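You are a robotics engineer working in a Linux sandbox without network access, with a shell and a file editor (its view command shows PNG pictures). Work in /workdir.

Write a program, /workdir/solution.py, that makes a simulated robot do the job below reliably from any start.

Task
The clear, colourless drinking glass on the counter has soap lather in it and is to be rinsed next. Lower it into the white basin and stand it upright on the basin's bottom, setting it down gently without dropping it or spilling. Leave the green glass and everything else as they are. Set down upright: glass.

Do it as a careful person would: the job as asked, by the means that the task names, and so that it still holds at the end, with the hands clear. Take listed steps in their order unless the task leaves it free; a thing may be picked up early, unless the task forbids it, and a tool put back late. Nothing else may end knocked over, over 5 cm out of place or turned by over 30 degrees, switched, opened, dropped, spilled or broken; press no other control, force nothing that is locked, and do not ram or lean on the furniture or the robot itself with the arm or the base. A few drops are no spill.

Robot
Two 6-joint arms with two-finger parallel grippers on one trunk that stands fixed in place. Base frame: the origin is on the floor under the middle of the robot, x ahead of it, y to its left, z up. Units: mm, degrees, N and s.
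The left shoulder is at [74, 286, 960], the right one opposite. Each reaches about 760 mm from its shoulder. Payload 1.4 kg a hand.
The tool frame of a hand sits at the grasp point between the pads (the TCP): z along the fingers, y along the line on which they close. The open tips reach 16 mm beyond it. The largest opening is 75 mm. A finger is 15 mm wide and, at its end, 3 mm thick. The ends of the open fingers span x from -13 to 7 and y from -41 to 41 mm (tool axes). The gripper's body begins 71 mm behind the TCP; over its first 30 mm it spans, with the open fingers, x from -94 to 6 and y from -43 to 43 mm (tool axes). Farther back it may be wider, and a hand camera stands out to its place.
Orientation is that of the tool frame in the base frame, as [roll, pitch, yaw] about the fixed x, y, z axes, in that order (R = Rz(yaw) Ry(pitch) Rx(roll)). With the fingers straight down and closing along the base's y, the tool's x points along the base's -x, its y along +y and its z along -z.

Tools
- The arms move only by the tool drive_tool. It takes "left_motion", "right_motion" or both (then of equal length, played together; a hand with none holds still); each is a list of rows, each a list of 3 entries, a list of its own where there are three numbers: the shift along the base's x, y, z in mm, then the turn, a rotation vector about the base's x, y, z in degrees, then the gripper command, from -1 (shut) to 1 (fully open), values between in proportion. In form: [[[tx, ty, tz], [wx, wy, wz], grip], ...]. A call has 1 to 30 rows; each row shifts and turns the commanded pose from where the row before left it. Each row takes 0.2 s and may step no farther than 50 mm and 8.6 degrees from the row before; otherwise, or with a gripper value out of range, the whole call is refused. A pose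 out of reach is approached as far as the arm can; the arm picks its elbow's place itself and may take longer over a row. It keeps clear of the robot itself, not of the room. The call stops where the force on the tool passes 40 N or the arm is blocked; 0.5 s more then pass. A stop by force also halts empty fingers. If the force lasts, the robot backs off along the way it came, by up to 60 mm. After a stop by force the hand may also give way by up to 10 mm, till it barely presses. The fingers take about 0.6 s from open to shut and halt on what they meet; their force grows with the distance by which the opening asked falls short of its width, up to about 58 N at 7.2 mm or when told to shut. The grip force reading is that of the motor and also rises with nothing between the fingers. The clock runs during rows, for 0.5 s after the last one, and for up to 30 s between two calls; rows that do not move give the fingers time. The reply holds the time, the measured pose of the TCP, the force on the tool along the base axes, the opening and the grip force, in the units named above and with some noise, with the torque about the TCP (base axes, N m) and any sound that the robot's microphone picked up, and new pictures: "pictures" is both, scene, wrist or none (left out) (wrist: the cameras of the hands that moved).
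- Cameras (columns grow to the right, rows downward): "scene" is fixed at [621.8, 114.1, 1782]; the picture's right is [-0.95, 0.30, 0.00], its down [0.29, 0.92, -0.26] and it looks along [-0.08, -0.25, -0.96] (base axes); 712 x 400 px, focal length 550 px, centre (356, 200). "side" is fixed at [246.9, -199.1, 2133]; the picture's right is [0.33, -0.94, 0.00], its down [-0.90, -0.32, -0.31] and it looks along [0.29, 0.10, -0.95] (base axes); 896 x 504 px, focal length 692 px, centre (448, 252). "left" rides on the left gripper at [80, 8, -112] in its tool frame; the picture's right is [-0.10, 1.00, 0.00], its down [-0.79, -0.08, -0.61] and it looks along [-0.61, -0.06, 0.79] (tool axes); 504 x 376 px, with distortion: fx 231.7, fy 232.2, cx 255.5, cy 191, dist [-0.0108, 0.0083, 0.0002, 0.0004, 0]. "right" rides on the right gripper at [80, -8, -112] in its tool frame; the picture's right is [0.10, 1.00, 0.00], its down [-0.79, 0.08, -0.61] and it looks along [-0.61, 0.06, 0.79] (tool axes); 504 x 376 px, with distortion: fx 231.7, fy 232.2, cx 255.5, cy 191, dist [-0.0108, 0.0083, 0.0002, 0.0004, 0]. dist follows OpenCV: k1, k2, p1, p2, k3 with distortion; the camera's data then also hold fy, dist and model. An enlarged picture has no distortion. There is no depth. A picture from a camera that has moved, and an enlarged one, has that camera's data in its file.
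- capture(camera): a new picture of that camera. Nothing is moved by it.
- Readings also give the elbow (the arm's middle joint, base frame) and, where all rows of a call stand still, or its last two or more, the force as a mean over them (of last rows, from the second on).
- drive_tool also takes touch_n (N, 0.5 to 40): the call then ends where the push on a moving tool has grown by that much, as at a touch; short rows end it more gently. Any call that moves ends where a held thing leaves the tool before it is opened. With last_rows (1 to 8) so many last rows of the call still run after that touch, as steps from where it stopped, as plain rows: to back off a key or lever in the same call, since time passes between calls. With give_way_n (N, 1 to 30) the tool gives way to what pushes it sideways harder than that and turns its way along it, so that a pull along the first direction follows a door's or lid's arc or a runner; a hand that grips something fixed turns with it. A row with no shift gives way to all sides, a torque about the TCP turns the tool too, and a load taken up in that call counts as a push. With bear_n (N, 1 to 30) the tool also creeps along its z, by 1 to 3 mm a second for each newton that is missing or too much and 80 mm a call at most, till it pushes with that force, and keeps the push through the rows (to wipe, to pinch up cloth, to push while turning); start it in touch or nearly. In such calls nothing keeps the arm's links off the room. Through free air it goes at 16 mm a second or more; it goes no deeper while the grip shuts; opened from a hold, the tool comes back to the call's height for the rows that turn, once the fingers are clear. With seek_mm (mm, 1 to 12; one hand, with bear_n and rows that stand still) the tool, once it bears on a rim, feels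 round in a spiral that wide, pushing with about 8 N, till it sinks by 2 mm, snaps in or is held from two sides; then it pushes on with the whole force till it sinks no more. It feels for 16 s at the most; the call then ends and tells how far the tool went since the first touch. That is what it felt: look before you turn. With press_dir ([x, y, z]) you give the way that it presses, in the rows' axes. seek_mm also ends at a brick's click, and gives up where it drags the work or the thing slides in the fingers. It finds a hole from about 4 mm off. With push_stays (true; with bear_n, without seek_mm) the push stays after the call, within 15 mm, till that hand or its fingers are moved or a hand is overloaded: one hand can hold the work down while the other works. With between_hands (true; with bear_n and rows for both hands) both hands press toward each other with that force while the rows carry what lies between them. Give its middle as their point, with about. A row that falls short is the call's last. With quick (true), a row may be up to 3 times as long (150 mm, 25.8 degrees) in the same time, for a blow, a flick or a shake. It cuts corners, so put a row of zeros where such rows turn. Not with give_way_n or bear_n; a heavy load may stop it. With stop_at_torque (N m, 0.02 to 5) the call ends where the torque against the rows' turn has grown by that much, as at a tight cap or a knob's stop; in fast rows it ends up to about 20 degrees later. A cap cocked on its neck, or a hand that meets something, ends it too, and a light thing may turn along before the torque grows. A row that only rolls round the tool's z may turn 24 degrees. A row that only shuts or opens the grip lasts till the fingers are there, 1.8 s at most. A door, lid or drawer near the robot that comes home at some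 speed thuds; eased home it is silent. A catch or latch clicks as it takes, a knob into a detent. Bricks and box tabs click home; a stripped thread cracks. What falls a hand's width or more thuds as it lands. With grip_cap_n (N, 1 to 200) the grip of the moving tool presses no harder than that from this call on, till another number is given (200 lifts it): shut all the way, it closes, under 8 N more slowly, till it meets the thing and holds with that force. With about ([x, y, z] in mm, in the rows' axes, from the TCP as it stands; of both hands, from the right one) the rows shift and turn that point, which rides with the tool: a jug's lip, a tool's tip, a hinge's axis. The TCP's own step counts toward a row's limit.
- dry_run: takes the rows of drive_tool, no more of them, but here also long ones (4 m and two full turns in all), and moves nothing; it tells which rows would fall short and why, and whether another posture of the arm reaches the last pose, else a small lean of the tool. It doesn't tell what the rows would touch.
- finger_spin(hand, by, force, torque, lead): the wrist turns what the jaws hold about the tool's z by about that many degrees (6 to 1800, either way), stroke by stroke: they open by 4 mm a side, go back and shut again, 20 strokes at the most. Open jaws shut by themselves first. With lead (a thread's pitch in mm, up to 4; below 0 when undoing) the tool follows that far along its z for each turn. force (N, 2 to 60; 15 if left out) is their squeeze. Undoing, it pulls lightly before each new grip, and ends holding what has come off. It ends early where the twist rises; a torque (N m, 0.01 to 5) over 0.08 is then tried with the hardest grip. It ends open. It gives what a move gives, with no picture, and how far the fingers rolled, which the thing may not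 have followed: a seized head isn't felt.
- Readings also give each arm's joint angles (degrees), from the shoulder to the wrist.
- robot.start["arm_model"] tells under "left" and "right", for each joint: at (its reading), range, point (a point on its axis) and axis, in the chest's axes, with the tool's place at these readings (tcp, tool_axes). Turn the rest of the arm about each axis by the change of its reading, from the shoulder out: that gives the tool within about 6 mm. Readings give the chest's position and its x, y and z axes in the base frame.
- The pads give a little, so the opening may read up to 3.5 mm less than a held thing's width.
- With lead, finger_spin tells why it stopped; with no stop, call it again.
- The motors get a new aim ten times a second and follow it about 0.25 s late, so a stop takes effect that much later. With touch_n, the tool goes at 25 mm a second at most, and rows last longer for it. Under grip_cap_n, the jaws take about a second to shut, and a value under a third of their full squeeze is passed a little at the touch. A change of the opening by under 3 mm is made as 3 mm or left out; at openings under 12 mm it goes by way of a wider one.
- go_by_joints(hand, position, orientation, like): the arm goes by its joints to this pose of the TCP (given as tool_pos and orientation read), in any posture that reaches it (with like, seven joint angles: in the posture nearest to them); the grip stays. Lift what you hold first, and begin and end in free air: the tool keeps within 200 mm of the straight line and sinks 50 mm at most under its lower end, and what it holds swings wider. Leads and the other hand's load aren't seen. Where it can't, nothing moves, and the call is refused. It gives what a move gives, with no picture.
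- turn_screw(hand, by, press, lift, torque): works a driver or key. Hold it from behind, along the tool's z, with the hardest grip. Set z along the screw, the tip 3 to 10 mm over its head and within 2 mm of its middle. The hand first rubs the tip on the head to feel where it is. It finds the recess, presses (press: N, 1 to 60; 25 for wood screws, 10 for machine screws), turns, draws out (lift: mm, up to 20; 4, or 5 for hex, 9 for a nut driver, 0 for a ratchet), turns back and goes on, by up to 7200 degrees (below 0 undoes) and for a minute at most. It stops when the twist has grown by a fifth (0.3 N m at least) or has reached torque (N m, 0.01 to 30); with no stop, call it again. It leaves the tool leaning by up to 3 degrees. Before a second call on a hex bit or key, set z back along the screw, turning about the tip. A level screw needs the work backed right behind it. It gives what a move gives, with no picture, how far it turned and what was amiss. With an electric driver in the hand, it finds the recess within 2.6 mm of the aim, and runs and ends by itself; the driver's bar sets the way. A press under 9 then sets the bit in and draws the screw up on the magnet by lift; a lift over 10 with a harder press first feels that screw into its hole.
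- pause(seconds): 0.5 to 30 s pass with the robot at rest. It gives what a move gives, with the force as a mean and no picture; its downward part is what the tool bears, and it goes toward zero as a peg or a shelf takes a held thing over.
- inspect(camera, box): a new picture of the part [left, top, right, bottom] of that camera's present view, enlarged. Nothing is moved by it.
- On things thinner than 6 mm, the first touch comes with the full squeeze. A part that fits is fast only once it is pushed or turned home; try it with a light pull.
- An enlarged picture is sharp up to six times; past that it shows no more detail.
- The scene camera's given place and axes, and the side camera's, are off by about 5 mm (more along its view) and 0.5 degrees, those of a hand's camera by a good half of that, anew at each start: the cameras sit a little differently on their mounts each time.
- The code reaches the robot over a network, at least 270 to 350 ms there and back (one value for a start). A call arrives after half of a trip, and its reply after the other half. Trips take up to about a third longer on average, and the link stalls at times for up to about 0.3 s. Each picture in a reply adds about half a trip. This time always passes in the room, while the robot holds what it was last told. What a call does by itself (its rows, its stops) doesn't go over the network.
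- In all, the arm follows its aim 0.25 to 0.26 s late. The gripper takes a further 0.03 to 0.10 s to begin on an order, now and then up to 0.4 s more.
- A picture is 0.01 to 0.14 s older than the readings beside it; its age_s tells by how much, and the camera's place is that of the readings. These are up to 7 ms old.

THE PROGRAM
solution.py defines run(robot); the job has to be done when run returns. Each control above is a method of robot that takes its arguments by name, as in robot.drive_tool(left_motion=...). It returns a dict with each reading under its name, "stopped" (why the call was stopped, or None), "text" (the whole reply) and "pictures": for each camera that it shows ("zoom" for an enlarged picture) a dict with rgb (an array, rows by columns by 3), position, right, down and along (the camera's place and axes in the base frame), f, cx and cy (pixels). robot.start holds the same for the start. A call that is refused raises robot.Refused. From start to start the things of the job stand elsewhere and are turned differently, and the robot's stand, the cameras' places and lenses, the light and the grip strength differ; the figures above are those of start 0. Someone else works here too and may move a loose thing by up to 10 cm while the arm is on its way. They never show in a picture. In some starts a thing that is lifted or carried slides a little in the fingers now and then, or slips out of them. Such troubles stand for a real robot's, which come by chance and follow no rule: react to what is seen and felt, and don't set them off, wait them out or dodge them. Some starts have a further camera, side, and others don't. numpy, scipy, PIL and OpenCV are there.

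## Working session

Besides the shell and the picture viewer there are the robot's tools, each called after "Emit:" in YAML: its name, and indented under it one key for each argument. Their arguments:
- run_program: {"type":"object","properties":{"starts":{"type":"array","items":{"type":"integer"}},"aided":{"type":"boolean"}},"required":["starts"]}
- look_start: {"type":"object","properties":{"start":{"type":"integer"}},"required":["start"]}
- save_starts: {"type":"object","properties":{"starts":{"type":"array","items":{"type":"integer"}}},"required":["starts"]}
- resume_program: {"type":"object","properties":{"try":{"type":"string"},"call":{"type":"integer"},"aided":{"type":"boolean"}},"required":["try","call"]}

Start 0 reads:
clock: 0.0
left_tool_pos: [270.0, 45.7, 991.5]
left_orientation: [-179.9, 0.5, 179.8]
left_force: [-0.1, 0.5, -0.2]
left_wrist_torque: [0.0, -0.02, 0.03]
left_grip_width: 75.0
left_finger_force: 0.0
left_joint angles: [45.1, 19.1, 0.0, 79.5, 81.0, 90.2, 45.0]
left_elbow: [135.0, 225.1, 1209.1]
right_tool_pos: [296.2, -151.7, 990.7]
right_orientation: [179.7, -0.1, -179.8]
right_force: [0.0, 0.3, 0.5]
right_wrist_torque: [0.03, -0.03, -0.02]
right_grip_width: 75.0
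right_finger_force: 0.0
right_joint angles: [27.7, 9.8, 0.0, 91.5, 78.6, 89.6, 27.6]
right_elbow: [117.2, -270.0, 1219.9]
chest position: [-0.0, -0.0, 960.0]
chest axes: [[1.0, -0.0002, 0.0], [0.0002, 1.0, 0.0], [0.0, 0.0, 1.0]]
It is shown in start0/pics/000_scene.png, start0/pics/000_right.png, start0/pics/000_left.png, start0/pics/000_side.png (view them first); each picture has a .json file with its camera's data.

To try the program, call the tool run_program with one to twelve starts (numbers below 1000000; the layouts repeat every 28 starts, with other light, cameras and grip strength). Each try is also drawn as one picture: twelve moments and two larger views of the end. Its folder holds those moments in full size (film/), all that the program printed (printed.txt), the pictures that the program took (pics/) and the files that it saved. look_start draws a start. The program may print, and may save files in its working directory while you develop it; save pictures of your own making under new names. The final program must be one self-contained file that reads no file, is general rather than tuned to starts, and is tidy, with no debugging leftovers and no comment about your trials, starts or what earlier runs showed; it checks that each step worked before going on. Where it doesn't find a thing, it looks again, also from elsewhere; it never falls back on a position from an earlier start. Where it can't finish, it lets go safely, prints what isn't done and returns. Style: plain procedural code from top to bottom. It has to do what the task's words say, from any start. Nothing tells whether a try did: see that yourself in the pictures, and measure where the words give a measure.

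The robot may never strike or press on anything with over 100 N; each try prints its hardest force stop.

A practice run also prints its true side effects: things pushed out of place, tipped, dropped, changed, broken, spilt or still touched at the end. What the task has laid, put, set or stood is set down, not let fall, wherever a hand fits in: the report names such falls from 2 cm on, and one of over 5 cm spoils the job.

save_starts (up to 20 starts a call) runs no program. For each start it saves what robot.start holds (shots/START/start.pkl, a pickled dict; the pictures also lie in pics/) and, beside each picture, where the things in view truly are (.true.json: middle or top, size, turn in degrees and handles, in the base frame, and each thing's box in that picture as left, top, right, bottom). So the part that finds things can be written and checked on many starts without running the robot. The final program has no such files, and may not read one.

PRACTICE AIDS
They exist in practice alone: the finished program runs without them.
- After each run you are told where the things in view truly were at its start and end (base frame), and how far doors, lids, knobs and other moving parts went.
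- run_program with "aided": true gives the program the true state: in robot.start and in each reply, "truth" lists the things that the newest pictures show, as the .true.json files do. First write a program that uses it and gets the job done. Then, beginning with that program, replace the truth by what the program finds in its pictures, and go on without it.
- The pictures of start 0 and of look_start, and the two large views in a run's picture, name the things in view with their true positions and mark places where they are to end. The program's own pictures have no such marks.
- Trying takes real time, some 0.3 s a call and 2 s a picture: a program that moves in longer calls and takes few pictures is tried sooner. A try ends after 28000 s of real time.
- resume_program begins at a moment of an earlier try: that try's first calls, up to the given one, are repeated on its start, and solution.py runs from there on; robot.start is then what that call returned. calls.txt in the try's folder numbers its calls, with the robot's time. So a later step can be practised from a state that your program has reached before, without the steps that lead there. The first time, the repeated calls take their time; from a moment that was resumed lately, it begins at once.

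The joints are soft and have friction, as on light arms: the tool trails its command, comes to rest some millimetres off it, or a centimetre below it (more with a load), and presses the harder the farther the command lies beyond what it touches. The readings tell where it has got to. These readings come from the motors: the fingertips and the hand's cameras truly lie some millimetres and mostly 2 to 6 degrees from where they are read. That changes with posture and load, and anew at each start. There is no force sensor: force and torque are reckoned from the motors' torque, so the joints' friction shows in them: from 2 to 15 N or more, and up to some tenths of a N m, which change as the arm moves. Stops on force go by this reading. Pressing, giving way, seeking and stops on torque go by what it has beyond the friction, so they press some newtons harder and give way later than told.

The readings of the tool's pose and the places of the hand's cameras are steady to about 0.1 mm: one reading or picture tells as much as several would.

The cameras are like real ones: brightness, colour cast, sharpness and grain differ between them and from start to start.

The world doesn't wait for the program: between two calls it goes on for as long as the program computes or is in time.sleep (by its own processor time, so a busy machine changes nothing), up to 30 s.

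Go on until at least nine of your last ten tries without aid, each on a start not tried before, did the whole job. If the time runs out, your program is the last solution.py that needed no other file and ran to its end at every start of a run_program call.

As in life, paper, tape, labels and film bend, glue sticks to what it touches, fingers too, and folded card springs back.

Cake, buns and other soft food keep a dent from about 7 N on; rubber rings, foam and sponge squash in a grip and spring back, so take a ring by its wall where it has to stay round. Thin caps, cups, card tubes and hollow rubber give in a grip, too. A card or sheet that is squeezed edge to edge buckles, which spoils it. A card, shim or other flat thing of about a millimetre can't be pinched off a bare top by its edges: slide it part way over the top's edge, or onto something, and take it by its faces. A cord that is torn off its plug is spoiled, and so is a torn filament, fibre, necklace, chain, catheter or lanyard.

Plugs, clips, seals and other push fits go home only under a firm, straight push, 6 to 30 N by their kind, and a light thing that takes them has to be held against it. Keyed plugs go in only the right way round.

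```bash
cd /workdir; ls -laR . | head -50; cat start0/pics/*.json; nproc; free -g; python3 --version; pip list 2>/dev/null
```

```text
.:
total 16
drwxr-xr-x  4 agent agent 4096 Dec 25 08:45 .
drwxr-xr-x 22 root  root  4096 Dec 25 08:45 ..
drwxr-xr-x  2 agent agent 4096 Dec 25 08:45 pics
drwxr-xr-x  3 agent agent 4096 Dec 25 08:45 start0

./pics:
total 8
drwxr-xr-x 2 agent agent 4096 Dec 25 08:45 .
drwxr-xr-x 4 agent agent 4096 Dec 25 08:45 ..

./start0:
total 12
drwxr-xr-x 3 agent agent 4096 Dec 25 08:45 .
drwxr-xr-x 4 agent agent 4096 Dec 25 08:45 ..
drwxr-xr-x 2 agent agent 4096 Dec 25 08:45 pics

./start0/pics:
total 1488
drwxr-xr-x 2 agent agent   4096 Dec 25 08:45 .
drwxr-xr-x 3 agent agent   4096 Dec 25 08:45 ..
-rw-r--r-- 1 agent agent    273 Jan  1  1970 000_left.json
-rw-r--r-- 1 agent agent 229605 Jan  1  1970 000_left.png
-rw-r--r-- 1 agent agent    275 Jan  1  1970 000_right.json
-rw-r--r-- 1 agent agent 235422 Jan  1  1970 000_right.png
-rw-r--r-- 1 agent agent    194 Jan  1  1970 000_scene.json
-rw-r--r-- 1 agent agent 434331 Jan  1  1970 000_scene.png
-rw-r--r-- 1 agent agent    196 Jan  1  1970 000_side.json
-rw-r--r-- 1 agent agent 588069 Jan  1  1970 000_side.png
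{"position": [189.1, 53.8, 1102.5], "right": [0.1027, 0.9947, -0.001], "down": [0.7809, -0.0801, 0.6194], "along": [0.6161, -0.0643, -0.785], "f": 231.7, "cx": 255.5, "cy": 191.0, "fy": 232.2, "dist": [-0.0108, 0.0083, 0.0002, 0.0004, 0], "model": "radial", "age_s": 0.046}{"position": [215.9, -161.0, 1102.4], "right": [-0.0983, 0.9951, 0.0067], "down": [0.7877, 0.0737, 0.6116], "along": [0.6081, 0.0654, -0.7911], "f": 231.7, "cx": 255.5, "cy": 191.0, "fy": 232.2, "dist": [-0.0108, 0.0083, 0.0002, 0.0004, 0], "model": "radial", "age_s": 0.045}{"position": [621.8, 114.1, 1782.0], "right": [-0.953, 0.303, 0.0], "down": [0.2924, 0.9194, -0.2631], "along": [-0.0797, -0.2507, -0.9648], "f": 549.5, "cx": 356.0, "cy": 200.0, "age_s": 0.039}{"position": [246.9, -199.1, 2133.0], "right": [0.3316, -0.9434, 0.0], "down": [-0.8973, -0.3153, -0.309], "along": [0.2915, 0.1024, -0.9511], "f": 692.4, "cx": 448.0, "cy": 252.0, "age_s": 0.029}2
               total        used        free      shared  buff/cache   available
Mem:               3           0           3           0           0           3
Swap:              0           0           0
Python 3.13.15
```

View /workdir/start0/pics/000_scene.png

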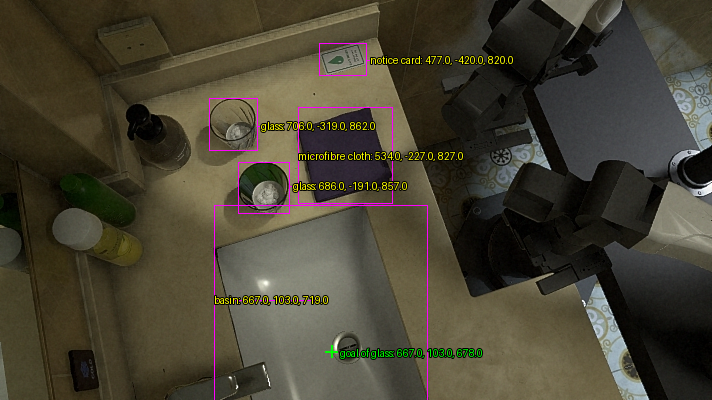

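View /workdir/start0/pics/000_side.png

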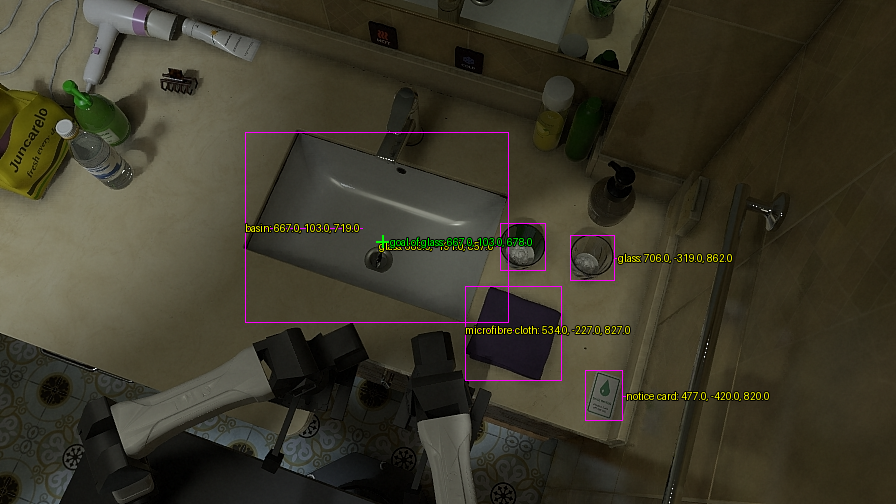

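View /workdir/start0/pics/000_left.png

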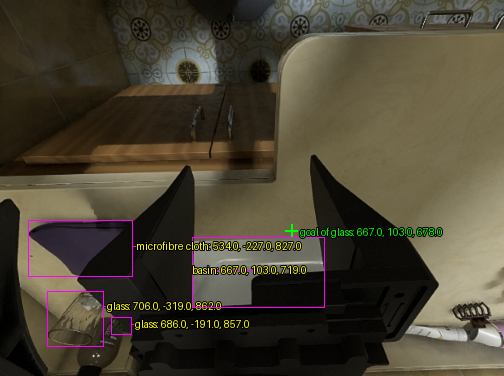

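View /workdir/start0/pics/000_right.png

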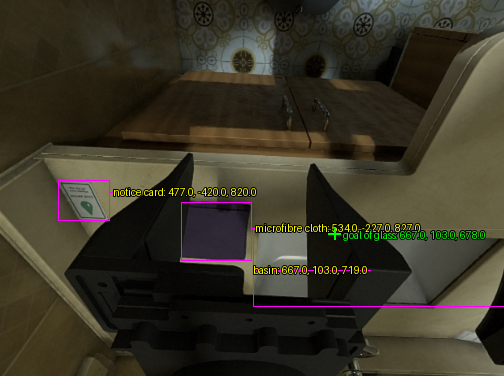

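Emit:
save_starts:
  starts: [0,1,2,3,4,5,6,7,8,9,10,11,12,13,14,15,16,17,18,19]

```text
shots/0: start.pkl, pics/000_scene.true.json, pics/000_right.true.json, pics/000_left.true.json, pics/000_side.true.json
shots/1: start.pkl, pics/000_scene.true.json, pics/000_right.true.json, pics/000_left.true.json, pics/000_side.true.json
shots/2: start.pkl, pics/000_scene.true.json, pics/000_right.true.json, pics/000_left.true.json, pics/000_side.true.json
shots/3: start.pkl, pics/000_scene.true.json, pics/000_right.true.json, pics/000_left.true.json, pics/000_side.true.json
shots/4: start.pkl, pics/000_scene.true.json, pics/000_right.true.json, pics/000_left.true.json, pics/000_side.true.json
shots/5: start.pkl, pics/000_scene.true.json, pics/000_right.true.json, pics/000_left.true.json, pics/000_side.true.json
shots/6: start.pkl, pics/000_scene.true.json, pics/000_right.true.json, pics/000_left.true.json, pics/000_side.true.json
shots/7: start.pkl, pics/000_scene.true.json, pics/000_right.true.json, pics/000_left.true.json, pics/000_side.true.json
shots/8: start.pkl, pics/000_scene.true.json, pics/000_right.true.json, pics/000_left.true.json, pics/000_side.true.json
shots/9: start.pkl, pics/000_scene.true.json, pics/000_right.true.json, pics/000_left.true.json, pics/000_side.true.json
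shots/10: start.pkl, pics/000_scene.true.json, pics/000_right.true.json, pics/000_left.true.json, pics/000_side.true.json
shots/11: start.pkl, pics/000_scene.true.json, pics/000_right.true.json, pics/000_left.true.json, pics/000_side.true.json
shots/12: start.pkl, pics/000_scene.true.json, pics/000_right.true.json, pics/000_left.true.json, pics/000_side.true.json
shots/13: start.pkl, pics/000_scene.true.json, pics/000_right.true.json, pics/000_left.true.json, pics/000_side.true.json
shots/14: start.pkl, pics/000_scene.true.json, pics/000_right.true.json, pics/000_left.true.json, pics/000_side.true.json
shots/15: start.pkl, pics/000_scene.true.json, pics/000_right.true.json, pics/000_left.true.json, pics/000_side.true.json
shots/16: start.pkl, pics/000_scene.true.json, pics/000_right.true.json, pics/000_left.true.json, pics/000_side.true.json
shots/17: start.pkl, pics/000_scene.true.json, pics/000_right.true.json, pics/000_left.true.json, pics/000_side.true.json
shots/18: start.pkl, pics/000_scene.true.json, pics/000_right.true.json, pics/000_left.true.json, pics/000_side.true.json
shots/19: start.pkl, pics/000_scene.true.json, pics/000_right.true.json, pics/000_left.true.json, pics/000_side.true.json
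```

Emit:
save_starts:
  starts: [20,21,22,23,24,25,26,27,28,29,30,31,32,33,34,35,36,37,38,39]

```text
shots/20: start.pkl, pics/000_scene.true.json, pics/000_right.true.json, pics/000_left.true.json, pics/000_side.true.json
shots/21: start.pkl, pics/000_scene.true.json, pics/000_right.true.json, pics/000_left.true.json, pics/000_side.true.json
shots/22: start.pkl, pics/000_scene.true.json, pics/000_right.true.json, pics/000_left.true.json, pics/000_side.true.json
shots/23: start.pkl, pics/000_scene.true.json, pics/000_right.true.json, pics/000_left.true.json, pics/000_side.true.json
shots/24: start.pkl, pics/000_scene.true.json, pics/000_right.true.json, pics/000_left.true.json, pics/000_side.true.json
shots/25: start.pkl, pics/000_scene.true.json, pics/000_right.true.json, pics/000_left.true.json, pics/000_side.true.json
shots/26: start.pkl, pics/000_scene.true.json, pics/000_right.true.json, pics/000_left.true.json, pics/000_side.true.json
shots/27: start.pkl, pics/000_scene.true.json, pics/000_right.true.json, pics/000_left.true.json, pics/000_side.true.json
shots/28: start.pkl, pics/000_scene.true.json, pics/000_right.true.json, pics/000_left.true.json, pics/000_side.true.json
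shots/29: start.pkl, pics/000_scene.true.json, pics/000_right.true.json, pics/000_left.true.json, pics/000_side.true.json
shots/30: start.pkl, pics/000_scene.true.json, pics/000_right.true.json, pics/000_left.true.json, pics/000_side.true.json
shots/31: start.pkl, pics/000_scene.true.json, pics/000_right.true.json, pics/000_left.true.json, pics/000_side.true.json
shots/32: start.pkl, pics/000_scene.true.json, pics/000_right.true.json, pics/000_left.true.json, pics/000_side.true.json
shots/33: start.pkl, pics/000_scene.true.json, pics/000_right.true.json, pics/000_left.true.json, pics/000_side.true.json
shots/34: start.pkl, pics/000_scene.true.json, pics/000_right.true.json, pics/000_left.true.json, pics/000_side.true.json
shots/35: start.pkl, pics/000_scene.true.json, pics/000_right.true.json, pics/000_left.true.json, pics/000_side.true.json
shots/36: start.pkl, pics/000_scene.true.json, pics/000_right.true.json, pics/000_left.true.json, pics/000_side.true.json
shots/37: start.pkl, pics/000_scene.true.json, pics/000_right.true.json, pics/000_left.true.json, pics/000_side.true.json
shots/38: start.pkl, pics/000_scene.true.json, pics/000_right.true.json, pics/000_left.true.json, pics/000_side.true.json
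shots/39: start.pkl, pics/000_scene.true.json, pics/000_right.true.json, pics/000_left.true.json, pics/000_side.true.json
```

```bash
cd /workdir; ls -R shots/0; cat shots/0/pics/000_scene.true.json; echo; cat shots/0/pics/000_side.true.json; echo; python3 -c "
import pickle,numpy as np
s=pickle.load(open('shots/0/start.pkl','rb'))
for k,v in s.items():
    if k=='pictures':
        for c,p in v.items(): print(c,{a:(b if a!='rgb' else b.shape) for a,b in p.items()})
    else: print(k,':',v)
"; python3 -c "import cv2,scipy,numpy,PIL;print(cv2.__version__,scipy.__version__,numpy.__version__,PIL.__version__)"; python3 -c "import matplotlib" ; python3 -c "import sklearn"; python3 -c "import torch"; which gcc g++
```

```text
shots/0:
pics
start.pkl

shots/0/pics:
000_left.json
000_left.png
000_left.true.json
000_right.json
000_right.png
000_right.true.json
000_scene.json
000_scene.png
000_scene.true.json
000_side.json
000_side.png
000_side.true.json
{"time_s": 0.0, "things": [{"name": "glass", "centre": [706.0, -319.0, 862.0], "size": [80.0, 78.0, 84.0], "yaw": 35.0, "tilt": 0, "foot_top_z": [820.0, 904.0], "box": [209, 98, 257, 150]}, {"name": "basin", "centre": [667.0, 103.0, 719.0], "size": [493.0, 305.0, 174.0], "yaw": -90.0, "tilt": 0, "foot_top_z": [632.0, 806.0], "box": [214, 205, 427, 400]}, {"name": "microfibre cloth", "centre": [534.0, -227.0, 827.0], "corners": [[606.0, -155.0, 823.0], [467.0, -148.0, 821.0], [463.0, -297.0, 838.0], [599.0, -301.0, 821.0]], "top_z": 847.0, "own_corners": [[467.0, -148.0, 821.0], [465.0, -161.0, 823.0], [461.0, -159.0, 827.0], [472.0, -151.0, 831.0]], "lies_open": 0.27, "box": [298, 107, 392, 203]}, {"name": "notice card", "centre": [477.0, -420.0, 820.0], "size": [50.0, 82.0, 1.0], "yaw": -90.0, "tilt": 0, "foot_top_z": [820.0, 821.0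], "box": [319, 43, 366, 75]}, {"name": "glass", "centre": [686.0, -191.0, 857.0], "size": [86.0, 84.0, 75.0], "yaw": -80.0, "tilt": 0, "foot_top_z": [820.0, 895.0], "box": [238, 162, 289, 213]}]}
{"time_s": 0.0, "things": [{"name": "glass", "centre": [706.0, -319.0, 862.0], "size": [80.0, 78.0, 84.0], "yaw": 35.0, "tilt": 0, "foot_top_z": [820.0, 904.0], "box": [570, 235, 614, 280]}, {"name": "basin", "centre": [667.0, 103.0, 719.0], "size": [493.0, 305.0, 174.0], "yaw": -90.0, "tilt": 0, "foot_top_z": [632.0, 806.0], "box": [245, 132, 508, 322]}, {"name": "microfibre cloth", "centre": [534.0, -227.0, 827.0], "corners": [[606.0, -155.0, 823.0], [467.0, -148.0, 821.0], [463.0, -297.0, 838.0], [599.0, -301.0, 821.0]], "top_z": 847.0, "own_corners": [[467.0, -148.0, 821.0], [465.0, -161.0, 823.0], [461.0, -159.0, 827.0], [472.0, -151.0, 831.0]], "lies_open": 0.27, "box": [465, 286, 561, 380]}, {"name": "notice card", "centre": [477.0, -420.0, 820.0], "size": [50.0, 82.0, 1.0], "yaw": -90.0, "tilt": 0, "foot_top_z": [820.0, 821.0], "box": [585, 370, 622, 420]}, {"name": "glass", "centre": [686.0, -191.0, 857.0], "size": [86.0, 84.0, 75.0], "yaw": -80.0, "tilt": 0, "foot_top_z": [820.0, 895.0], "box": [500, 223, 545, 270]}]}
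stopped : None
text : clock: 0.0
left_tool_pos: [270.0, 45.7, 991.5]
left_orientation: [-179.9, 0.5, 179.8]
left_force: [-0.1, 0.5, -0.2]
left_wrist_torque: [0.0, -0.02, 0.03]
left_grip_width: 75.0
left_finger_force: 0.0
left_joint angles: [45.1, 19.1, 0.0, 79.5, 81.0, 90.2, 45.0]
left_elbow: [135.0, 225.1, 1209.1]
right_tool_pos: [296.2, -151.7, 990.7]
right_orientation: [179.7, -0.1, -179.8]
right_force: [0.0, 0.3, 0.5]
right_wrist_torque: [0.03, -0.03, -0.02]
right_grip_width: 75.0
right_finger_force: 0.0
right_joint angles: [27.7, 9.8, 0.0, 91.5, 78.6, 89.6, 27.6]
right_elbow: [117.2, -270.0, 1219.9]
chest position: [-0.0, -0.0, 960.0]
chest axes: [[1.0, -0.0002, 0.0], [0.0002, 1.0, 0.0], [0.0, 0.0, 1.0]]
clock : 0.0
left_tool_pos : [270.0, 45.7, 991.5]
left_orientation : [-179.9, 0.5, 179.8]
left_force : [-0.1, 0.5, -0.2]
left_wrist_torque : [0.0, -0.02, 0.03]
left_grip_width : 75.0
left_finger_force : 0.0
left_joint angles : [45.1, 19.1, 0.0, 79.5, 81.0, 90.2, 45.0]
left_elbow : [135.0, 225.1, 1209.1]
right_tool_pos : [296.2, -151.7, 990.7]
right_orientation : [179.7, -0.1, -179.8]
right_force : [0.0, 0.3, 0.5]
right_wrist_torque : [0.03, -0.03, -0.02]
right_grip_width : 75.0
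right_finger_force : 0.0
right_joint angles : [27.7, 9.8, 0.0, 91.5, 78.6, 89.6, 27.6]
right_elbow : [117.2, -270.0, 1219.9]
chest position : [-0.0, -0.0, 960.0]
chest axes : [[1.0, -0.0002, 0.0], [0.0002, 1.0, 0.0], [0.0, 0.0, 1.0]]
scene {'position': array([ 621.8,  114.1, 1782. ]), 'right': array([-0.953,  0.303,  0.   ]), 'down': array([ 0.2924,  0.9194, -0.2631]), 'along': array([-0.0797, -0.2507, -0.9648]), 'f': 549.5, 'cx': 356.0, 'cy': 200.0, 'age_s': 0.039, 'rgb': (400, 712, 3)}
right {'position': array([ 215.9, -161. , 1102.4]), 'right': array([-0.0983,  0.9951,  0.0067]), 'down': array([0.7877, 0.0737, 0.6116]), 'along': array([ 0.6081,  0.0654, -0.7911]), 'f': 231.7, 'cx': 255.5, 'cy': 191.0, 'fy': 232.2, 'dist': array([-0.0108,  0.0083,  0.0002,  0.0004,  0.    ]), 'model': 'radial', 'age_s': 0.045, 'rgb': (376, 504, 3)}
left {'position': array([ 189.1,   53.8, 1102.5]), 'right': array([ 0.1027,  0.9947, -0.001 ]), 'down': array([ 0.7809, -0.0801,  0.6194]), 'along': array([ 0.6161, -0.0643, -0.785 ]), 'f': 231.7, 'cx': 255.5, 'cy': 191.0, 'fy': 232.2, 'dist': array([-0.0108,  0.0083,  0.0002,  0.0004,  0.    ]), 'model': 'radial', 'age_s': 0.046, 'rgb': (376, 504, 3)}
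side {'position': array([ 246.9, -199.1, 2133. ]), 'right': array([ 0.3316, -0.9434,  0.    ]), 'down': array([-0.8973, -0.3153, -0.309 ]), 'along': array([ 0.2915,  0.1024, -0.9511]), 'f': 692.4, 'cx': 448.0, 'cy': 252.0, 'age_s': 0.029, 'rgb': (504, 896, 3)}
arm_model : {'left': {'at': [45.14, 19.11, 0.0, 79.47, 81.0, 90.23, 44.96], 'range': [[-148.0, 173.0], [-88.0, 118.0], [0.0, 0.0], [2.0, 175.0], [-88.0, 88.0], [2.0, 178.0], [-118.0, 118.0]], 'point': [[60.0, 300.0, -40.9], [74.1, 285.8, 0.0], [74.1, 285.8, 0.0], [135.0, 224.5, 249.5], [312.2, 46.5, 272.2], [340.5, 18.1, 198.5], [312.9, 46.0, 163.0]], 'axis': [[0.0, 0.0, -1.0], [0.7089, 0.7054, 0.0], [0.0, 0.0, 0.0], [0.7089, 0.7054, 0.0], [0.7089, 0.7054, 0.0], [0.7053, -0.7088, 0.0073], [-0.008, 0.0024, 1.0]], 'slides': [False, False, False, False, False, False, False], 'tcp': [270.0, 45.8, 31.6], 'tool_axes': [[-1.0, 0.0032, -0.008], [0.0032, 1.0, -0.0024], [0.008, -0.0024, -1.0]]}, 'right': {'at': [27.73, 9.78, 0.0, 91.54, 78.64, 89.63, 27.56], 'range': [[-148.0, 173.0], [-88.0, 118.0], [0.0, 0.0], [2.0, 175.0], [-88.0, 88.0], [2.0, 178.0], [-118.0, 118.0]], 'point': [[60.0, -300.0, -40.9], [77.7, -290.7, 0.0], [77.7, -290.7, 0.0], [117.4, -269.8, 260.2], [340.4, -152.5, 270.9], [375.5, -134.1, 196.9], [340.4, -152.3, 161.6]], 'axis': [[0.0, 0.0, 1.0], [-0.4654, 0.8851, 0.0], [0.0, 0.0, 0.0], [-0.4654, 0.8851, 0.0], [-0.4654, 0.8851, 0.0], [-0.8851, -0.4654, -0.0007], [-0.0023, 0.006, -1.0]], 'slides': [False, False, False, False, False, False, False], 'tcp': [296.1, -151.7, 30.7], 'tool_axes': [[-1.0, -0.0031, 0.0023], [-0.0031, 1.0, 0.006], [-0.0023, 0.006, -1.0]]}}
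4.12.0 1.16.1 2.3.5 12.3.0Traceback (most recent call last):
  File "<string>", line 1, in <module>
    import matplotlib
ModuleNotFoundError: No module named 'matplotlib'
Traceback (most recent call last):
  File "<string>", line 1, in <module>
    import sklearn
ModuleNotFoundError: No module named 'sklearn'
Traceback (most recent call last):
  File "<string>", line 1, in <module>
    import torch
ModuleNotFoundError: No module named 'torch'
which: no gcc in (/usr/local/sbin:/usr/local/bin:/usr/sbin:/usr/bin:/sbin:/bin)
which: no g++ in (/usr/local/sbin:/usr/local/bin:/usr/sbin:/usr/bin:/sbin:/bin)
```

```bash
cd /workdir; mkdir -p dev; cat > dev/ov.py <<'E'
import pickle,json,numpy as np,cv2
for i in range(40):
    s=pickle.load(open(f'shots/{i}/start.pkl','rb'))
    t=json.load(open(f'shots/{i}/pics/000_scene.true.json'))['things']
    t2=json.load(open(f'shots/{i}/pics/000_side.true.json'))['things']
    print(i,list(s['pictures']),s['pictures']['scene']['position'],s['pictures']['scene']['rgb'].shape,s['pictures']['scene']['f'],s['pictures']['side']['position'],s['pictures']['side']['rgb'].shape,s['left_tool_pos'],s['right_tool_pos'])
    for x in t2:
        if x['name'] in('glass','basin'): print('    ',x['name'],x['centre'],x['size'],x['yaw'],x['foot_top_z'])
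    print('     scene:',[x['name'] for x in t], 'side:',[x['name'] for x in t2])
E
python3 dev/ov.py
```

```text
0 ['scene', 'right', 'left', 'side'] [ 621.8  114.1 1782. ] (400, 712, 3) 549.5 [ 246.9 -199.1 2133. ] (504, 896, 3) [270.0, 45.7, 991.5] [296.2, -151.7, 990.7]
     glass [706.0, -319.0, 862.0] [80.0, 78.0, 84.0] 35.0 [820.0, 904.0]
     basin [667.0, 103.0, 719.0] [493.0, 305.0, 174.0] -90.0 [632.0, 806.0]
     glass [686.0, -191.0, 857.0] [86.0, 84.0, 75.0] -80.0 [820.0, 895.0]
     scene: ['glass', 'basin', 'microfibre cloth', 'notice card', 'glass'] side: ['glass', 'basin', 'microfibre cloth', 'notice card', 'glass']
1 ['scene', 'right', 'left', 'side'] [ 422.3 -338.2 1818.4] (400, 712, 3) 528.5 [ 697.6   94.5 2156.7] (504, 896, 3) [267.1, 60.4, 991.3] [301.6, -251.7, 1025.8]
     glass [670.0, -399.0, 862.0] [80.0, 78.0, 84.0] -117.0 [820.0, 904.0]
     basin [667.0, 103.0, 719.0] [493.0, 305.0, 174.0] -90.0 [632.0, 806.0]
     glass [686.0, -170.0, 857.0] [86.0, 84.0, 75.0] -80.0 [820.0, 895.0]
     scene: ['glass', 'basin', 'microfibre cloth', 'notice card', 'glass'] side: ['glass', 'basin', 'microfibre cloth', 'notice card', 'glass']
2 ['scene', 'right', 'left', 'side'] [ 527.   -78.6 1810.3] (400, 712, 3) 394.4 [ 651.6  500.4 1435.8] (504, 896, 3) [271.7, 3.7, 992.2] [317.6, -234.8, 991.2]
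     glass [581.0, -448.0, 862.0] [80.0, 78.0, 84.0] -79.0 [820.0, 904.0]
     basin [667.0, 53.0, 719.0] [493.0, 305.0, 174.0] -90.0 [632.0, 806.0]
     glass [686.0, -241.0, 857.0] [86.0, 84.0, 75.0] -80.0 [820.0, 895.0]
     scene: ['glass', 'basin', 'microfibre cloth', 'notice card', 'glass'] side: ['glass', 'basin', 'microfibre cloth', 'notice card', 'glass']
3 ['scene', 'right', 'left', 'side'] [ 477.5  659.9 1296.5] (400, 712, 3) 549.5 [ 637.4 -167.4 1811. ] (504, 896, 3) [265.2, 67.7, 1025.0] [323.1, -225.5, 990.9]
     glass [690.0, -335.0, 862.0] [80.0, 78.0, 84.0] 129.0 [820.0, 904.0]
     basin [667.0, 103.0, 719.0] [493.0, 305.0, 174.0] -90.0 [632.0, 806.0]
     glass [686.0, -175.0, 857.0] [86.0, 84.0, 75.0] -80.0 [820.0, 895.0]
     scene: ['glass', 'basin', 'microfibre cloth', 'notice card', 'glass'] side: ['glass', 'basin', 'microfibre cloth', 'notice card', 'glass']
4 ['scene', 'right', 'left', 'side'] [ 520.  -330.5 1770.1] (400, 712, 3) 411.4 [ 628.3  158.8 2106.5] (504, 896, 3) [266.1, 66.6, 991.0] [306.2, -248.3, 990.8]
     glass [593.0, -364.0, 862.0] [80.0, 78.0, 84.0] 106.0 [820.0, 904.0]
     basin [667.0, 103.0, 719.0] [493.0, 305.0, 174.0] -90.0 [632.0, 806.0]
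     glass [686.0, -191.0, 857.0] [86.0, 84.0, 75.0] -80.0 [820.0, 895.0]
     scene: ['glass', 'basin', 'microfibre cloth', 'notice card', 'glass'] side: ['glass', 'basin', 'microfibre cloth', 'notice card', 'glass']
5 ['scene', 'right', 'left', 'side'] [ 217.2 -196.4 1770. ] (400, 712, 3) 549.5 [ 843.2   63.7 2098.4] (504, 896, 3) [269.0, 52.6, 991.6] [340.8, -250.6, 990.8]
     glass [674.0, -388.0, 862.0] [80.0, 78.0, 84.0] 160.0 [820.0, 904.0]
     basin [667.0, 53.0, 719.0] [493.0, 305.0, 174.0] -90.0 [632.0, 806.0]
     glass [686.0, -241.0, 857.0] [86.0, 84.0, 75.0] -80.0 [820.0, 895.0]
     scene: ['glass', 'basin', 'microfibre cloth', 'notice card', 'glass'] side: ['glass', 'basin', 'microfibre cloth', 'notice card', 'glass']
6 ['scene', 'right', 'left', 'side'] [ 142.8  560.7 1327.7] (400, 712, 3) 549.5 [ 605.9   -7.5 1810.3] (504, 896, 3) [269.9, 45.8, 991.6] [329.7, -214.9, 990.6]
     glass [633.0, -399.0, 862.0] [80.0, 78.0, 84.0] 172.0 [820.0, 904.0]
     basin [667.0, 103.0, 719.0] [493.0, 305.0, 174.0] -90.0 [632.0, 806.0]
     glass [686.0, -191.0, 857.0] [86.0, 84.0, 75.0] -80.0 [820.0, 895.0]
     scene: ['glass', 'basin', 'microfibre cloth', 'notice card', 'glass'] side: ['glass', 'basin', 'microfibre cloth', 'notice card', 'glass']
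7 ['scene', 'right', 'left', 'side'] [ 159.9 -181.1 2132. ] (400, 712, 3) 549.5 [ 646.6 -331.3 1798. ] (504, 896, 3) [263.6, 76.1, 991.2] [314.0, -237.5, 990.6]
     glass [702.0, -357.0, 862.0] [80.0, 78.0, 84.0] 35.0 [820.0, 904.0]
     basin [667.0, 103.0, 719.0] [493.0, 305.0, 174.0] -90.0 [632.0, 806.0]
     glass [686.0, -167.0, 857.0] [86.0, 84.0, 75.0] -80.0 [820.0, 895.0]
     scene: ['glass', 'basin', 'microfibre cloth', 'notice card', 'glass'] side: ['glass', 'basin', 'microfibre cloth', 'notice card', 'glass']
8 ['scene', 'right', 'left', 'side'] [ 391.1  653.6 1285.7] (400, 712, 3) 549.5 [ 578.3  348.8 2075.9] (504, 896, 3) [267.2, 59.6, 991.3] [312.8, -239.5, 1013.4]
     glass [698.0, -329.0, 862.0] [80.0, 78.0, 84.0] -130.0 [820.0, 904.0]
     basin [667.0, 103.0, 719.0] [493.0, 305.0, 174.0] -90.0 [632.0, 806.0]
     glass [686.0, -166.0, 857.0] [86.0, 84.0, 75.0] -80.0 [820.0, 895.0]
     scene: ['glass', 'basin', 'microfibre cloth', 'notice card', 'glass'] side: ['glass', 'basin', 'microfibre cloth', 'notice card', 'glass']
9 ['scene', 'right', 'left', 'side'] [  97.5 -152.9 2090.4] (400, 712, 3) 549.5 [ 638.7   82.4 1759.2] (504, 896, 3) [271.7, 34.2, 991.8] [284.1, -175.5, 990.5]
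     glass [593.0, -377.0, 862.0] [80.0, 78.0, 84.0] 101.0 [820.0, 904.0]
     basin [667.0, 103.0, 719.0] [493.0, 305.0, 174.0] -90.0 [632.0, 806.0]
     glass [686.0, -191.0, 857.0] [86.0, 84.0, 75.0] -80.0 [820.0, 895.0]
     scene: ['glass', 'basin', 'microfibre cloth', 'notice card', 'glass'] side: ['glass', 'basin', 'microfibre cloth', 'notice card', 'glass']
10 ['scene', 'right', 'left', 'side'] [ 678.7  636.8 1287.3] (400, 712, 3) 549.5 [ 667.1  -66.3 1798.7] (504, 896, 3) [268.2, 54.2, 991.1] [312.2, -240.6, 990.8]
     glass [674.0, -334.0, 862.0] [80.0, 78.0, 84.0] 126.0 [820.0, 904.0]
     basin [667.0, 103.0, 719.0] [493.0, 305.0, 174.0] -90.0 [632.0, 806.0]
     glass [686.0, -168.0, 857.0] [86.0, 84.0, 75.0] -80.0 [820.0, 895.0]
     scene: ['glass', 'basin', 'microfibre cloth', 'notice card', 'glass'] side: ['glass', 'basin', 'microfibre cloth', 'notice card', 'glass']
11 ['scene', 'right', 'left', 'side'] [ 843.3  526.8 1287.3] (400, 712, 3) 549.5 [ 200.5 -176.2 2116.4] (504, 896, 3) [272.6, 35.1, 993.4] [328.2, -218.3, 990.7]
     glass [666.0, -378.0, 862.0] [80.0, 78.0, 84.0] 0.0 [820.0, 904.0]
     basin [667.0, 53.0, 719.0] [493.0, 305.0, 174.0] -90.0 [632.0, 806.0]
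     glass [686.0, -228.0, 857.0] [86.0, 84.0, 75.0] -80.0 [820.0, 895.0]
     scene: ['glass', 'basin', 'microfibre cloth', 'notice card', 'glass'] side: ['glass', 'basin', 'microfibre cloth', 'notice card', 'glass']
12 ['scene', 'right', 'left', 'side'] [ 856.9  563.2 1274.4] (400, 712, 3) 549.5 [ 572.5   44.1 1805.3] (504, 896, 3) [262.8, 72.3, 1027.1] [288.8, -167.4, 990.8]
     glass [643.0, -379.0, 862.0] [80.0, 78.0, 84.0] 69.0 [820.0, 904.0]
     basin [667.0, 103.0, 719.0] [493.0, 305.0, 174.0] -90.0 [632.0, 806.0]
     glass [686.0, -166.0, 857.0] [86.0, 84.0, 75.0] -80.0 [820.0, 895.0]
     scene: ['glass', 'basin', 'microfibre cloth', 'notice card', 'glass'] side: ['glass', 'basin', 'microfibre cloth', 'notice card', 'glass']
13 ['scene', 'right', 'left', 'side'] [ 427.9  649.2 1292.5] (400, 712, 3) 549.5 [ 169.4 -106.4 1750.6] (504, 896, 3) [271.0, 38.9, 991.3] [287.4, -169.8, 990.8]
     glass [659.0, -356.0, 862.0] [80.0, 78.0, 84.0] -173.0 [820.0, 904.0]
     basin [667.0, 103.0, 719.0] [493.0, 305.0, 174.0] -90.0 [632.0, 806.0]
     glass [686.0, -191.0, 857.0] [86.0, 84.0, 75.0] -80.0 [820.0, 895.0]
     scene: ['glass', 'basin', 'microfibre cloth', 'notice card', 'glass'] side: ['glass', 'basin', 'microfibre cloth', 'notice card', 'glass']
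14 ['scene', 'right', 'left', 'side'] [ 678.1 -330.8 1729.7] (400, 712, 3) 412.2 [ 159.2 -231.2 2090.6] (504, 896, 3) [270.2, 46.2, 991.4] [328.9, -218.0, 991.1]
     glass [585.0, -367.0, 862.0] [80.0, 78.0, 84.0] 91.0 [820.0, 904.0]
     basin [667.0, 103.0, 719.0] [493.0, 305.0, 174.0] -90.0 [632.0, 806.0]
     glass [686.0, -168.0, 857.0] [86.0, 84.0, 75.0] -80.0 [820.0, 895.0]
     scene: ['glass', 'basin', 'microfibre cloth', 'notice card', 'glass'] side: ['glass', 'basin', 'microfibre cloth', 'notice card', 'glass']
15 ['scene', 'right', 'left', 'side'] [ 375.   638.5 1323.8] (400, 712, 3) 549.5 [ 741.2 -182.  1804.8] (504, 896, 3) [269.8, 49.2, 991.7] [289.5, -165.4, 990.9]
     glass [695.0, -380.0, 862.0] [80.0, 78.0, 84.0] -160.0 [820.0, 904.0]
     basin [717.0, 103.0, 719.0] [493.0, 305.0, 174.0] -90.0 [632.0, 806.0]
     scene: ['glass', 'basin', 'microfibre cloth', 'notice card'] side: ['glass', 'basin', 'microfibre cloth', 'notice card']
16 ['scene', 'right', 'left', 'side'] [ 579.3  645.9 1312.6] (400, 712, 3) 549.5 [ 204.5 -163.  1764.9] (504, 896, 3) [270.8, 40.0, 991.5] [334.2, -209.8, 990.7]
     glass [690.0, -360.0, 862.0] [80.0, 78.0, 84.0] -87.0 [820.0, 904.0]
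     basin [667.0, 103.0, 719.0] [493.0, 305.0, 174.0] -90.0 [632.0, 806.0]
     glass [686.0, -170.0, 857.0] [86.0, 84.0, 75.0] -80.0 [820.0, 895.0]
     scene: ['glass', 'basin', 'microfibre cloth', 'notice card', 'glass'] side: ['glass', 'basin', 'microfibre cloth', 'notice card', 'glass']
17 ['scene', 'right', 'left', 'side'] [ 143.9 -123.  1738.3] (400, 712, 3) 549.5 [ 701.4  110.4 1738.1] (504, 896, 3) [273.1, 24.1, 991.6] [329.3, -215.0, 991.6]
     glass [596.0, -391.0, 862.0] [80.0, 78.0, 84.0] -92.0 [820.0, 904.0]
     basin [667.0, 103.0, 719.0] [493.0, 305.0, 174.0] -90.0 [632.0, 806.0]
     glass [686.0, -170.0, 857.0] [86.0, 84.0, 75.0] -80.0 [820.0, 895.0]
     scene: ['glass', 'basin', 'microfibre cloth', 'notice card', 'glass'] side: ['glass', 'basin', 'microfibre cloth', 'notice card', 'glass']
18 ['scene', 'right', 'left', 'side'] [ 544.8  653.9 1333.7] (400, 712, 3) 549.5 [ 487.2   -4.5 1827.1] (504, 896, 3) [266.1, 56.7, 990.8] [289.8, -164.5, 990.8]
     glass [721.0, -340.0, 862.0] [80.0, 78.0, 84.0] -149.0 [820.0, 904.0]
     basin [717.0, 103.0, 719.0] [493.0, 305.0, 174.0] -90.0 [632.0, 806.0]
     scene: ['glass', 'basin', 'microfibre cloth', 'notice card'] side: ['glass', 'basin', 'microfibre cloth', 'notice card']
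19 ['scene', 'right', 'left', 'side'] [ 555.7 -153.5 1839.5] (400, 712, 3) 549.5 [ 692.4  524.2 1491.7] (504, 896, 3) [272.5, 28.5, 991.9] [333.1, -210.2, 990.7]
     glass [668.0, -396.0, 862.0] [80.0, 78.0, 84.0] 62.0 [820.0, 904.0]
     basin [667.0, 103.0, 719.0] [493.0, 305.0, 174.0] -90.0 [632.0, 806.0]
     glass [686.0, -168.0, 857.0] [86.0, 84.0, 75.0] -80.0 [820.0, 895.0]
     scene: ['glass', 'basin', 'microfibre cloth', 'notice card', 'glass'] side: ['glass', 'basin', 'microfibre cloth', 'notice card', 'glass']
20 ['scene', 'right', 'left', 'side'] [ 476.9  625.9 1327.8] (400, 712, 3) 549.5 [ 139.  -105.7 1748.3] (504, 896, 3) [266.6, 62.6, 990.7] [288.2, -167.9, 1015.0]
     glass [602.0, -389.0, 862.0] [80.0, 78.0, 84.0] 101.0 [820.0, 904.0]
     basin [667.0, 103.0, 719.0] [493.0, 305.0, 174.0] -90.0 [632.0, 806.0]
     glass [686.0, -191.0, 857.0] [86.0, 84.0, 75.0] -80.0 [820.0, 895.0]
     scene: ['glass', 'basin', 'microfibre cloth', 'notice card', 'glass'] side: ['glass', 'basin', 'microfibre cloth', 'notice card', 'glass']
21 ['scene', 'right', 'left', 'side'] [ 363.    72.9 1776.4] (400, 712, 3) 435.4 [ 775.6 -222.6 2112.6] (504, 896, 3) [271.7, 30.3, 991.4] [326.3, -267.8, 989.5]
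     glass [570.0, -394.0, 862.0] [80.0, 78.0, 84.0] -111.0 [820.0, 904.0]
     basin [667.0, 103.0, 719.0] [493.0, 305.0, 174.0] -90.0 [632.0, 806.0]
     glass [686.0, -191.0, 857.0] [86.0, 84.0, 75.0] -80.0 [820.0, 895.0]
     scene: ['glass', 'basin', 'microfibre cloth', 'notice card', 'glass'] side: ['glass', 'basin', 'microfibre cloth', 'notice card', 'glass']
22 ['scene', 'right', 'left', 'side'] [ 141.5  149.3 2087.8] (400, 712, 3) 549.5 [ 689.7 -264.1 1785.2] (504, 896, 3) [268.5, 54.6, 1011.6] [283.0, -176.2, 1011.7]
     glass [676.0, -369.0, 862.0] [80.0, 78.0, 84.0] -90.0 [820.0, 904.0]
     basin [667.0, 103.0, 719.0] [493.0, 305.0, 174.0] -90.0 [632.0, 806.0]
     glass [686.0, -191.0, 857.0] [86.0, 84.0, 75.0] -80.0 [820.0, 895.0]
     scene: ['glass', 'basin', 'microfibre cloth', 'notice card', 'glass'] side: ['glass', 'basin', 'microfibre cloth', 'notice card', 'glass']
23 ['scene', 'right', 'left', 'side'] [ 842.1  562.7 1330.7] (400, 712, 3) 549.5 [ 134.2  -77.5 2110.8] (504, 896, 3) [267.0, 60.0, 991.0] [291.9, -161.2, 990.7]
     glass [692.0, -347.0, 862.0] [80.0, 78.0, 84.0] -5.0 [820.0, 904.0]
     basin [667.0, 103.0, 719.0] [493.0, 305.0, 174.0] -90.0 [632.0, 806.0]
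     glass [686.0, -167.0, 857.0] [86.0, 84.0, 75.0] -80.0 [820.0, 895.0]
     scene: ['glass', 'basin', 'microfibre cloth', 'notice card', 'glass'] side: ['glass', 'basin', 'microfibre cloth', 'notice card', 'glass']
24 ['scene', 'right', 'left', 'side'] [ 825.5  591.2 1333.8] (400, 712, 3) 549.5 [ 555.5   49.8 1834.7] (504, 896, 3) [268.4, 41.1, 991.9] [316.4, -235.7, 990.8]
     glass [707.0, -398.0, 862.0] [80.0, 78.0, 84.0] -154.0 [820.0, 904.0]
     basin [667.0, 103.0, 719.0] [493.0, 305.0, 174.0] -90.0 [632.0, 806.0]
     glass [686.0, -176.0, 857.0] [86.0, 84.0, 75.0] -80.0 [820.0, 895.0]
     scene: ['glass', 'basin', 'microfibre cloth', 'notice card', 'glass'] side: ['glass', 'basin', 'microfibre cloth', 'notice card', 'glass']
25 ['scene', 'right', 'left', 'side'] [ 493.3  643.4 1315.3] (400, 712, 3) 549.5 [ 498.1 -256.2 1800.4] (504, 896, 3) [265.3, 60.7, 991.8] [316.7, -235.7, 991.4]
     glass [664.0, -342.0, 862.0] [80.0, 78.0, 84.0] 18.0 [820.0, 904.0]
     basin [667.0, 103.0, 719.0] [493.0, 305.0, 174.0] -90.0 [632.0, 806.0]
     glass [686.0, -173.0, 857.0] [86.0, 84.0, 75.0] -80.0 [820.0, 895.0]
     scene: ['glass', 'basin', 'microfibre cloth', 'notice card', 'glass'] side: ['glass', 'basin', 'microfibre cloth', 'notice card', 'glass']
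26 ['scene', 'right', 'left', 'side'] [ 769.4 -174.8 1779.1] (400, 712, 3) 509.8 [ 172.1  107.8 2109.1] (504, 896, 3) [268.8, 44.1, 990.7] [309.5, -244.6, 990.7]
     glass [677.0, -357.0, 862.0] [80.0, 78.0, 84.0] 157.0 [820.0, 904.0]
     basin [667.0, 103.0, 719.0] [493.0, 305.0, 174.0] -90.0 [632.0, 806.0]
     glass [686.0, -167.0, 857.0] [86.0, 84.0, 75.0] -80.0 [820.0, 895.0]
     scene: ['glass', 'basin', 'microfibre cloth', 'notice card', 'glass'] side: ['glass', 'basin', 'microfibre cloth', 'notice card', 'glass']
27 ['scene', 'right', 'left', 'side'] [ 531.  -198.7 1826.6] (400, 712, 3) 480.8 [ -73.5 -390.8 1576.8] (504, 896, 3) [272.6, 25.0, 992.1] [325.7, -223.2, 991.3]
     glass [629.0, -428.0, 862.0] [80.0, 78.0, 84.0] -116.0 [820.0, 904.0]
     basin [667.0, 53.0, 719.0] [493.0, 305.0, 174.0] -90.0 [632.0, 806.0]
     glass [686.0, -241.0, 857.0] [86.0, 84.0, 75.0] -80.0 [820.0, 895.0]
     scene: ['glass', 'basin', 'microfibre cloth', 'notice card', 'glass'] side: ['glass', 'basin', 'microfibre cloth', 'notice card', 'glass']
28 ['scene', 'right', 'left', 'side'] [ 635.7  986.1 1419.1] (400, 712, 3) 549.5 [ 446.9    8.6 1812.3] (504, 896, 3) [258.0, 86.2, 1018.0] [328.2, -218.4, 990.7]
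     glass [706.0, -319.0, 862.0] [80.0, 78.0, 84.0] 35.0 [820.0, 904.0]
     basin [667.0, 103.0, 719.0] [493.0, 305.0, 174.0] -90.0 [632.0, 806.0]
     glass [686.0, -191.0, 857.0] [86.0, 84.0, 75.0] -80.0 [820.0, 895.0]
     scene: ['glass', 'basin', 'microfibre cloth', 'notice card', 'glass'] side: ['glass', 'basin', 'microfibre cloth', 'notice card', 'glass']
29 ['scene', 'right', 'left', 'side'] [ 602.6  651.7 1300.8] (400, 712, 3) 549.5 [ 169.4 -132.2 1780.7] (504, 896, 3) [270.1, 43.9, 991.3] [313.5, -236.1, 990.5]
     glass [670.0, -399.0, 862.0] [80.0, 78.0, 84.0] -117.0 [820.0, 904.0]
     basin [667.0, 103.0, 719.0] [493.0, 305.0, 174.0] -90.0 [632.0, 806.0]
     glass [686.0, -170.0, 857.0] [86.0, 84.0, 75.0] -80.0 [820.0, 895.0]
     scene: ['glass', 'basin', 'microfibre cloth', 'notice card', 'glass'] side: ['glass', 'basin', 'microfibre cloth', 'notice card', 'glass']
30 ['scene', 'right', 'left', 'side'] [ 457.4 -238.2 1814. ] (400, 712, 3) 460.9 [ 721.2  386.6 1545.6] (504, 896, 3) [272.3, 24.9, 991.8] [289.9, -268.6, 1015.2]
     glass [581.0, -448.0, 862.0] [80.0, 78.0, 84.0] -79.0 [820.0, 904.0]
     basin [667.0, 53.0, 719.0] [493.0, 305.0, 174.0] -90.0 [632.0, 806.0]
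     glass [686.0, -241.0, 857.0] [86.0, 84.0, 75.0] -80.0 [820.0, 895.0]
     scene: ['glass', 'basin', 'microfibre cloth', 'notice card', 'glass'] side: ['glass', 'basin', 'microfibre cloth', 'notice card', 'glass']
31 ['scene', 'right', 'left', 'side'] [ 856.   592.9 1254.1] (400, 712, 3) 549.5 [ 597.2 -181.  1815.2] (504, 896, 3) [266.0, 65.1, 1022.5] [331.5, -213.7, 991.0]
     glass [690.0, -335.0, 862.0] [80.0, 78.0, 84.0] 129.0 [820.0, 904.0]
     basin [667.0, 103.0, 719.0] [493.0, 305.0, 174.0] -90.0 [632.0, 806.0]
     glass [686.0, -175.0, 857.0] [86.0, 84.0, 75.0] -80.0 [820.0, 895.0]
     scene: ['glass', 'basin', 'microfibre cloth', 'notice card', 'glass'] side: ['glass', 'basin', 'microfibre cloth', 'notice card', 'glass']
32 ['scene', 'right', 'left', 'side'] [ 496.8  198.8 1735.6] (400, 712, 3) 411.9 [  36.8  -75.9 2065.7] (504, 896, 3) [271.7, 33.3, 991.5] [331.2, -214.7, 991.0]
     glass [593.0, -364.0, 862.0] [80.0, 78.0, 84.0] 106.0 [820.0, 904.0]
     basin [667.0, 103.0, 719.0] [493.0, 305.0, 174.0] -90.0 [632.0, 806.0]
     glass [686.0, -191.0, 857.0] [86.0, 84.0, 75.0] -80.0 [820.0, 895.0]
     scene: ['glass', 'basin', 'microfibre cloth', 'notice card', 'glass'] side: ['glass', 'basin', 'microfibre cloth', 'notice card', 'glass']
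33 ['scene', 'right', 'left', 'side'] [ 582.9  117.3 1770.7] (400, 712, 3) 488.1 [ 146.7 -336.3 2100. ] (504, 896, 3) [271.8, 18.0, 992.5] [290.9, -265.6, 990.5]
     glass [674.0, -388.0, 862.0] [80.0, 78.0, 84.0] 160.0 [820.0, 904.0]
     basin [667.0, 53.0, 719.0] [493.0, 305.0, 174.0] -90.0 [632.0, 806.0]
     glass [686.0, -241.0, 857.0] [86.0, 84.0, 75.0] -80.0 [820.0, 895.0]
     scene: ['glass', 'basin', 'microfibre cloth', 'notice card', 'glass'] side: ['glass', 'basin', 'microfibre cloth', 'notice card', 'glass']
34 ['scene', 'right', 'left', 'side'] [ 644.4  959.1 1435.4] (400, 712, 3) 549.5 [ 211.  -275.5 1775.6] (504, 896, 3) [263.2, 68.8, 991.2] [314.1, -236.1, 1023.1]
     glass [633.0, -399.0, 862.0] [80.0, 78.0, 84.0] 172.0 [820.0, 904.0]
     basin [667.0, 103.0, 719.0] [493.0, 305.0, 174.0] -90.0 [632.0, 806.0]
     glass [686.0, -191.0, 857.0] [86.0, 84.0, 75.0] -80.0 [820.0, 895.0]
     scene: ['glass', 'basin', 'microfibre cloth', 'notice card', 'glass'] side: ['glass', 'basin', 'microfibre cloth', 'notice card', 'glass']
35 ['scene', 'right', 'left', 'side'] [ 446.2 -228.1 1826.3] (400, 712, 3) 549.5 [ 591.2  610.  1405.3] (504, 896, 3) [265.4, 67.5, 991.1] [290.3, -164.6, 990.9]
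     glass [702.0, -357.0, 862.0] [80.0, 78.0, 84.0] 35.0 [820.0, 904.0]
     basin [667.0, 103.0, 719.0] [493.0, 305.0, 174.0] -90.0 [632.0, 806.0]
     glass [686.0, -167.0, 857.0] [86.0, 84.0, 75.0] -80.0 [820.0, 895.0]
     scene: ['glass', 'basin', 'microfibre cloth', 'notice card', 'glass'] side: ['glass', 'basin', 'microfibre cloth', 'notice card', 'glass']
36 ['scene', 'right', 'left', 'side'] [ 733.7  616.8 1324.5] (400, 712, 3) 549.5 [ 568.4 -190.5 1817.1] (504, 896, 3) [259.2, 81.5, 991.3] [308.9, -244.1, 990.5]
     glass [698.0, -329.0, 862.0] [80.0, 78.0, 84.0] -130.0 [820.0, 904.0]
     basin [667.0, 103.0, 719.0] [493.0, 305.0, 174.0] -90.0 [632.0, 806.0]
     glass [686.0, -166.0, 857.0] [86.0, 84.0, 75.0] -80.0 [820.0, 895.0]
     scene: ['glass', 'basin', 'microfibre cloth', 'notice card', 'glass'] side: ['glass', 'basin', 'microfibre cloth', 'notice card', 'glass']
37 ['scene', 'right', 'left', 'side'] [ 430.6  137.  1760.3] (400, 712, 3) 395.4 [ 772.  -336.8 2091.7] (504, 896, 3) [271.8, 33.7, 991.9] [310.9, -242.1, 1032.1]
     glass [593.0, -377.0, 862.0] [80.0, 78.0, 84.0] 101.0 [820.0, 904.0]
     basin [667.0, 103.0, 719.0] [493.0, 305.0, 174.0] -90.0 [632.0, 806.0]
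     glass [686.0, -191.0, 857.0] [86.0, 84.0, 75.0] -80.0 [820.0, 895.0]
     scene: ['glass', 'basin', 'microfibre cloth', 'notice card', 'glass'] side: ['glass', 'basin', 'microfibre cloth', 'notice card', 'glass']
38 ['scene', 'right', 'left', 'side'] [ 648.6  636.3 1306.4] (400, 712, 3) 549.5 [ 755.4  101.5 1747.4] (504, 896, 3) [265.9, 64.4, 991.3] [312.0, -240.8, 1032.3]
     glass [674.0, -334.0, 862.0] [80.0, 78.0, 84.0] 126.0 [820.0, 904.0]
     basin [667.0, 103.0, 719.0] [493.0, 305.0, 174.0] -90.0 [632.0, 806.0]
     glass [686.0, -168.0, 857.0] [86.0, 84.0, 75.0] -80.0 [820.0, 895.0]
     scene: ['glass', 'basin', 'microfibre cloth', 'notice card', 'glass'] side: ['glass', 'basin', 'microfibre cloth', 'notice card', 'glass']
39 ['scene', 'right', 'left', 'side'] [ 414.9  603.  1303.2] (400, 712, 3) 549.5 [ 406.5 -272.6 1788.9] (504, 896, 3) [272.7, 33.4, 994.0] [315.1, -237.0, 1028.2]
     glass [666.0, -378.0, 862.0] [80.0, 78.0, 84.0] 0.0 [820.0, 904.0]
     basin [667.0, 53.0, 719.0] [493.0, 305.0, 174.0] -90.0 [632.0, 806.0]
     glass [686.0, -228.0, 857.0] [86.0, 84.0, 75.0] -80.0 [820.0, 895.0]
     scene: ['glass', 'basin', 'microfibre cloth', 'notice card', 'glass'] side: ['glass', 'basin', 'microfibre cloth', 'notice card', 'glass']
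```

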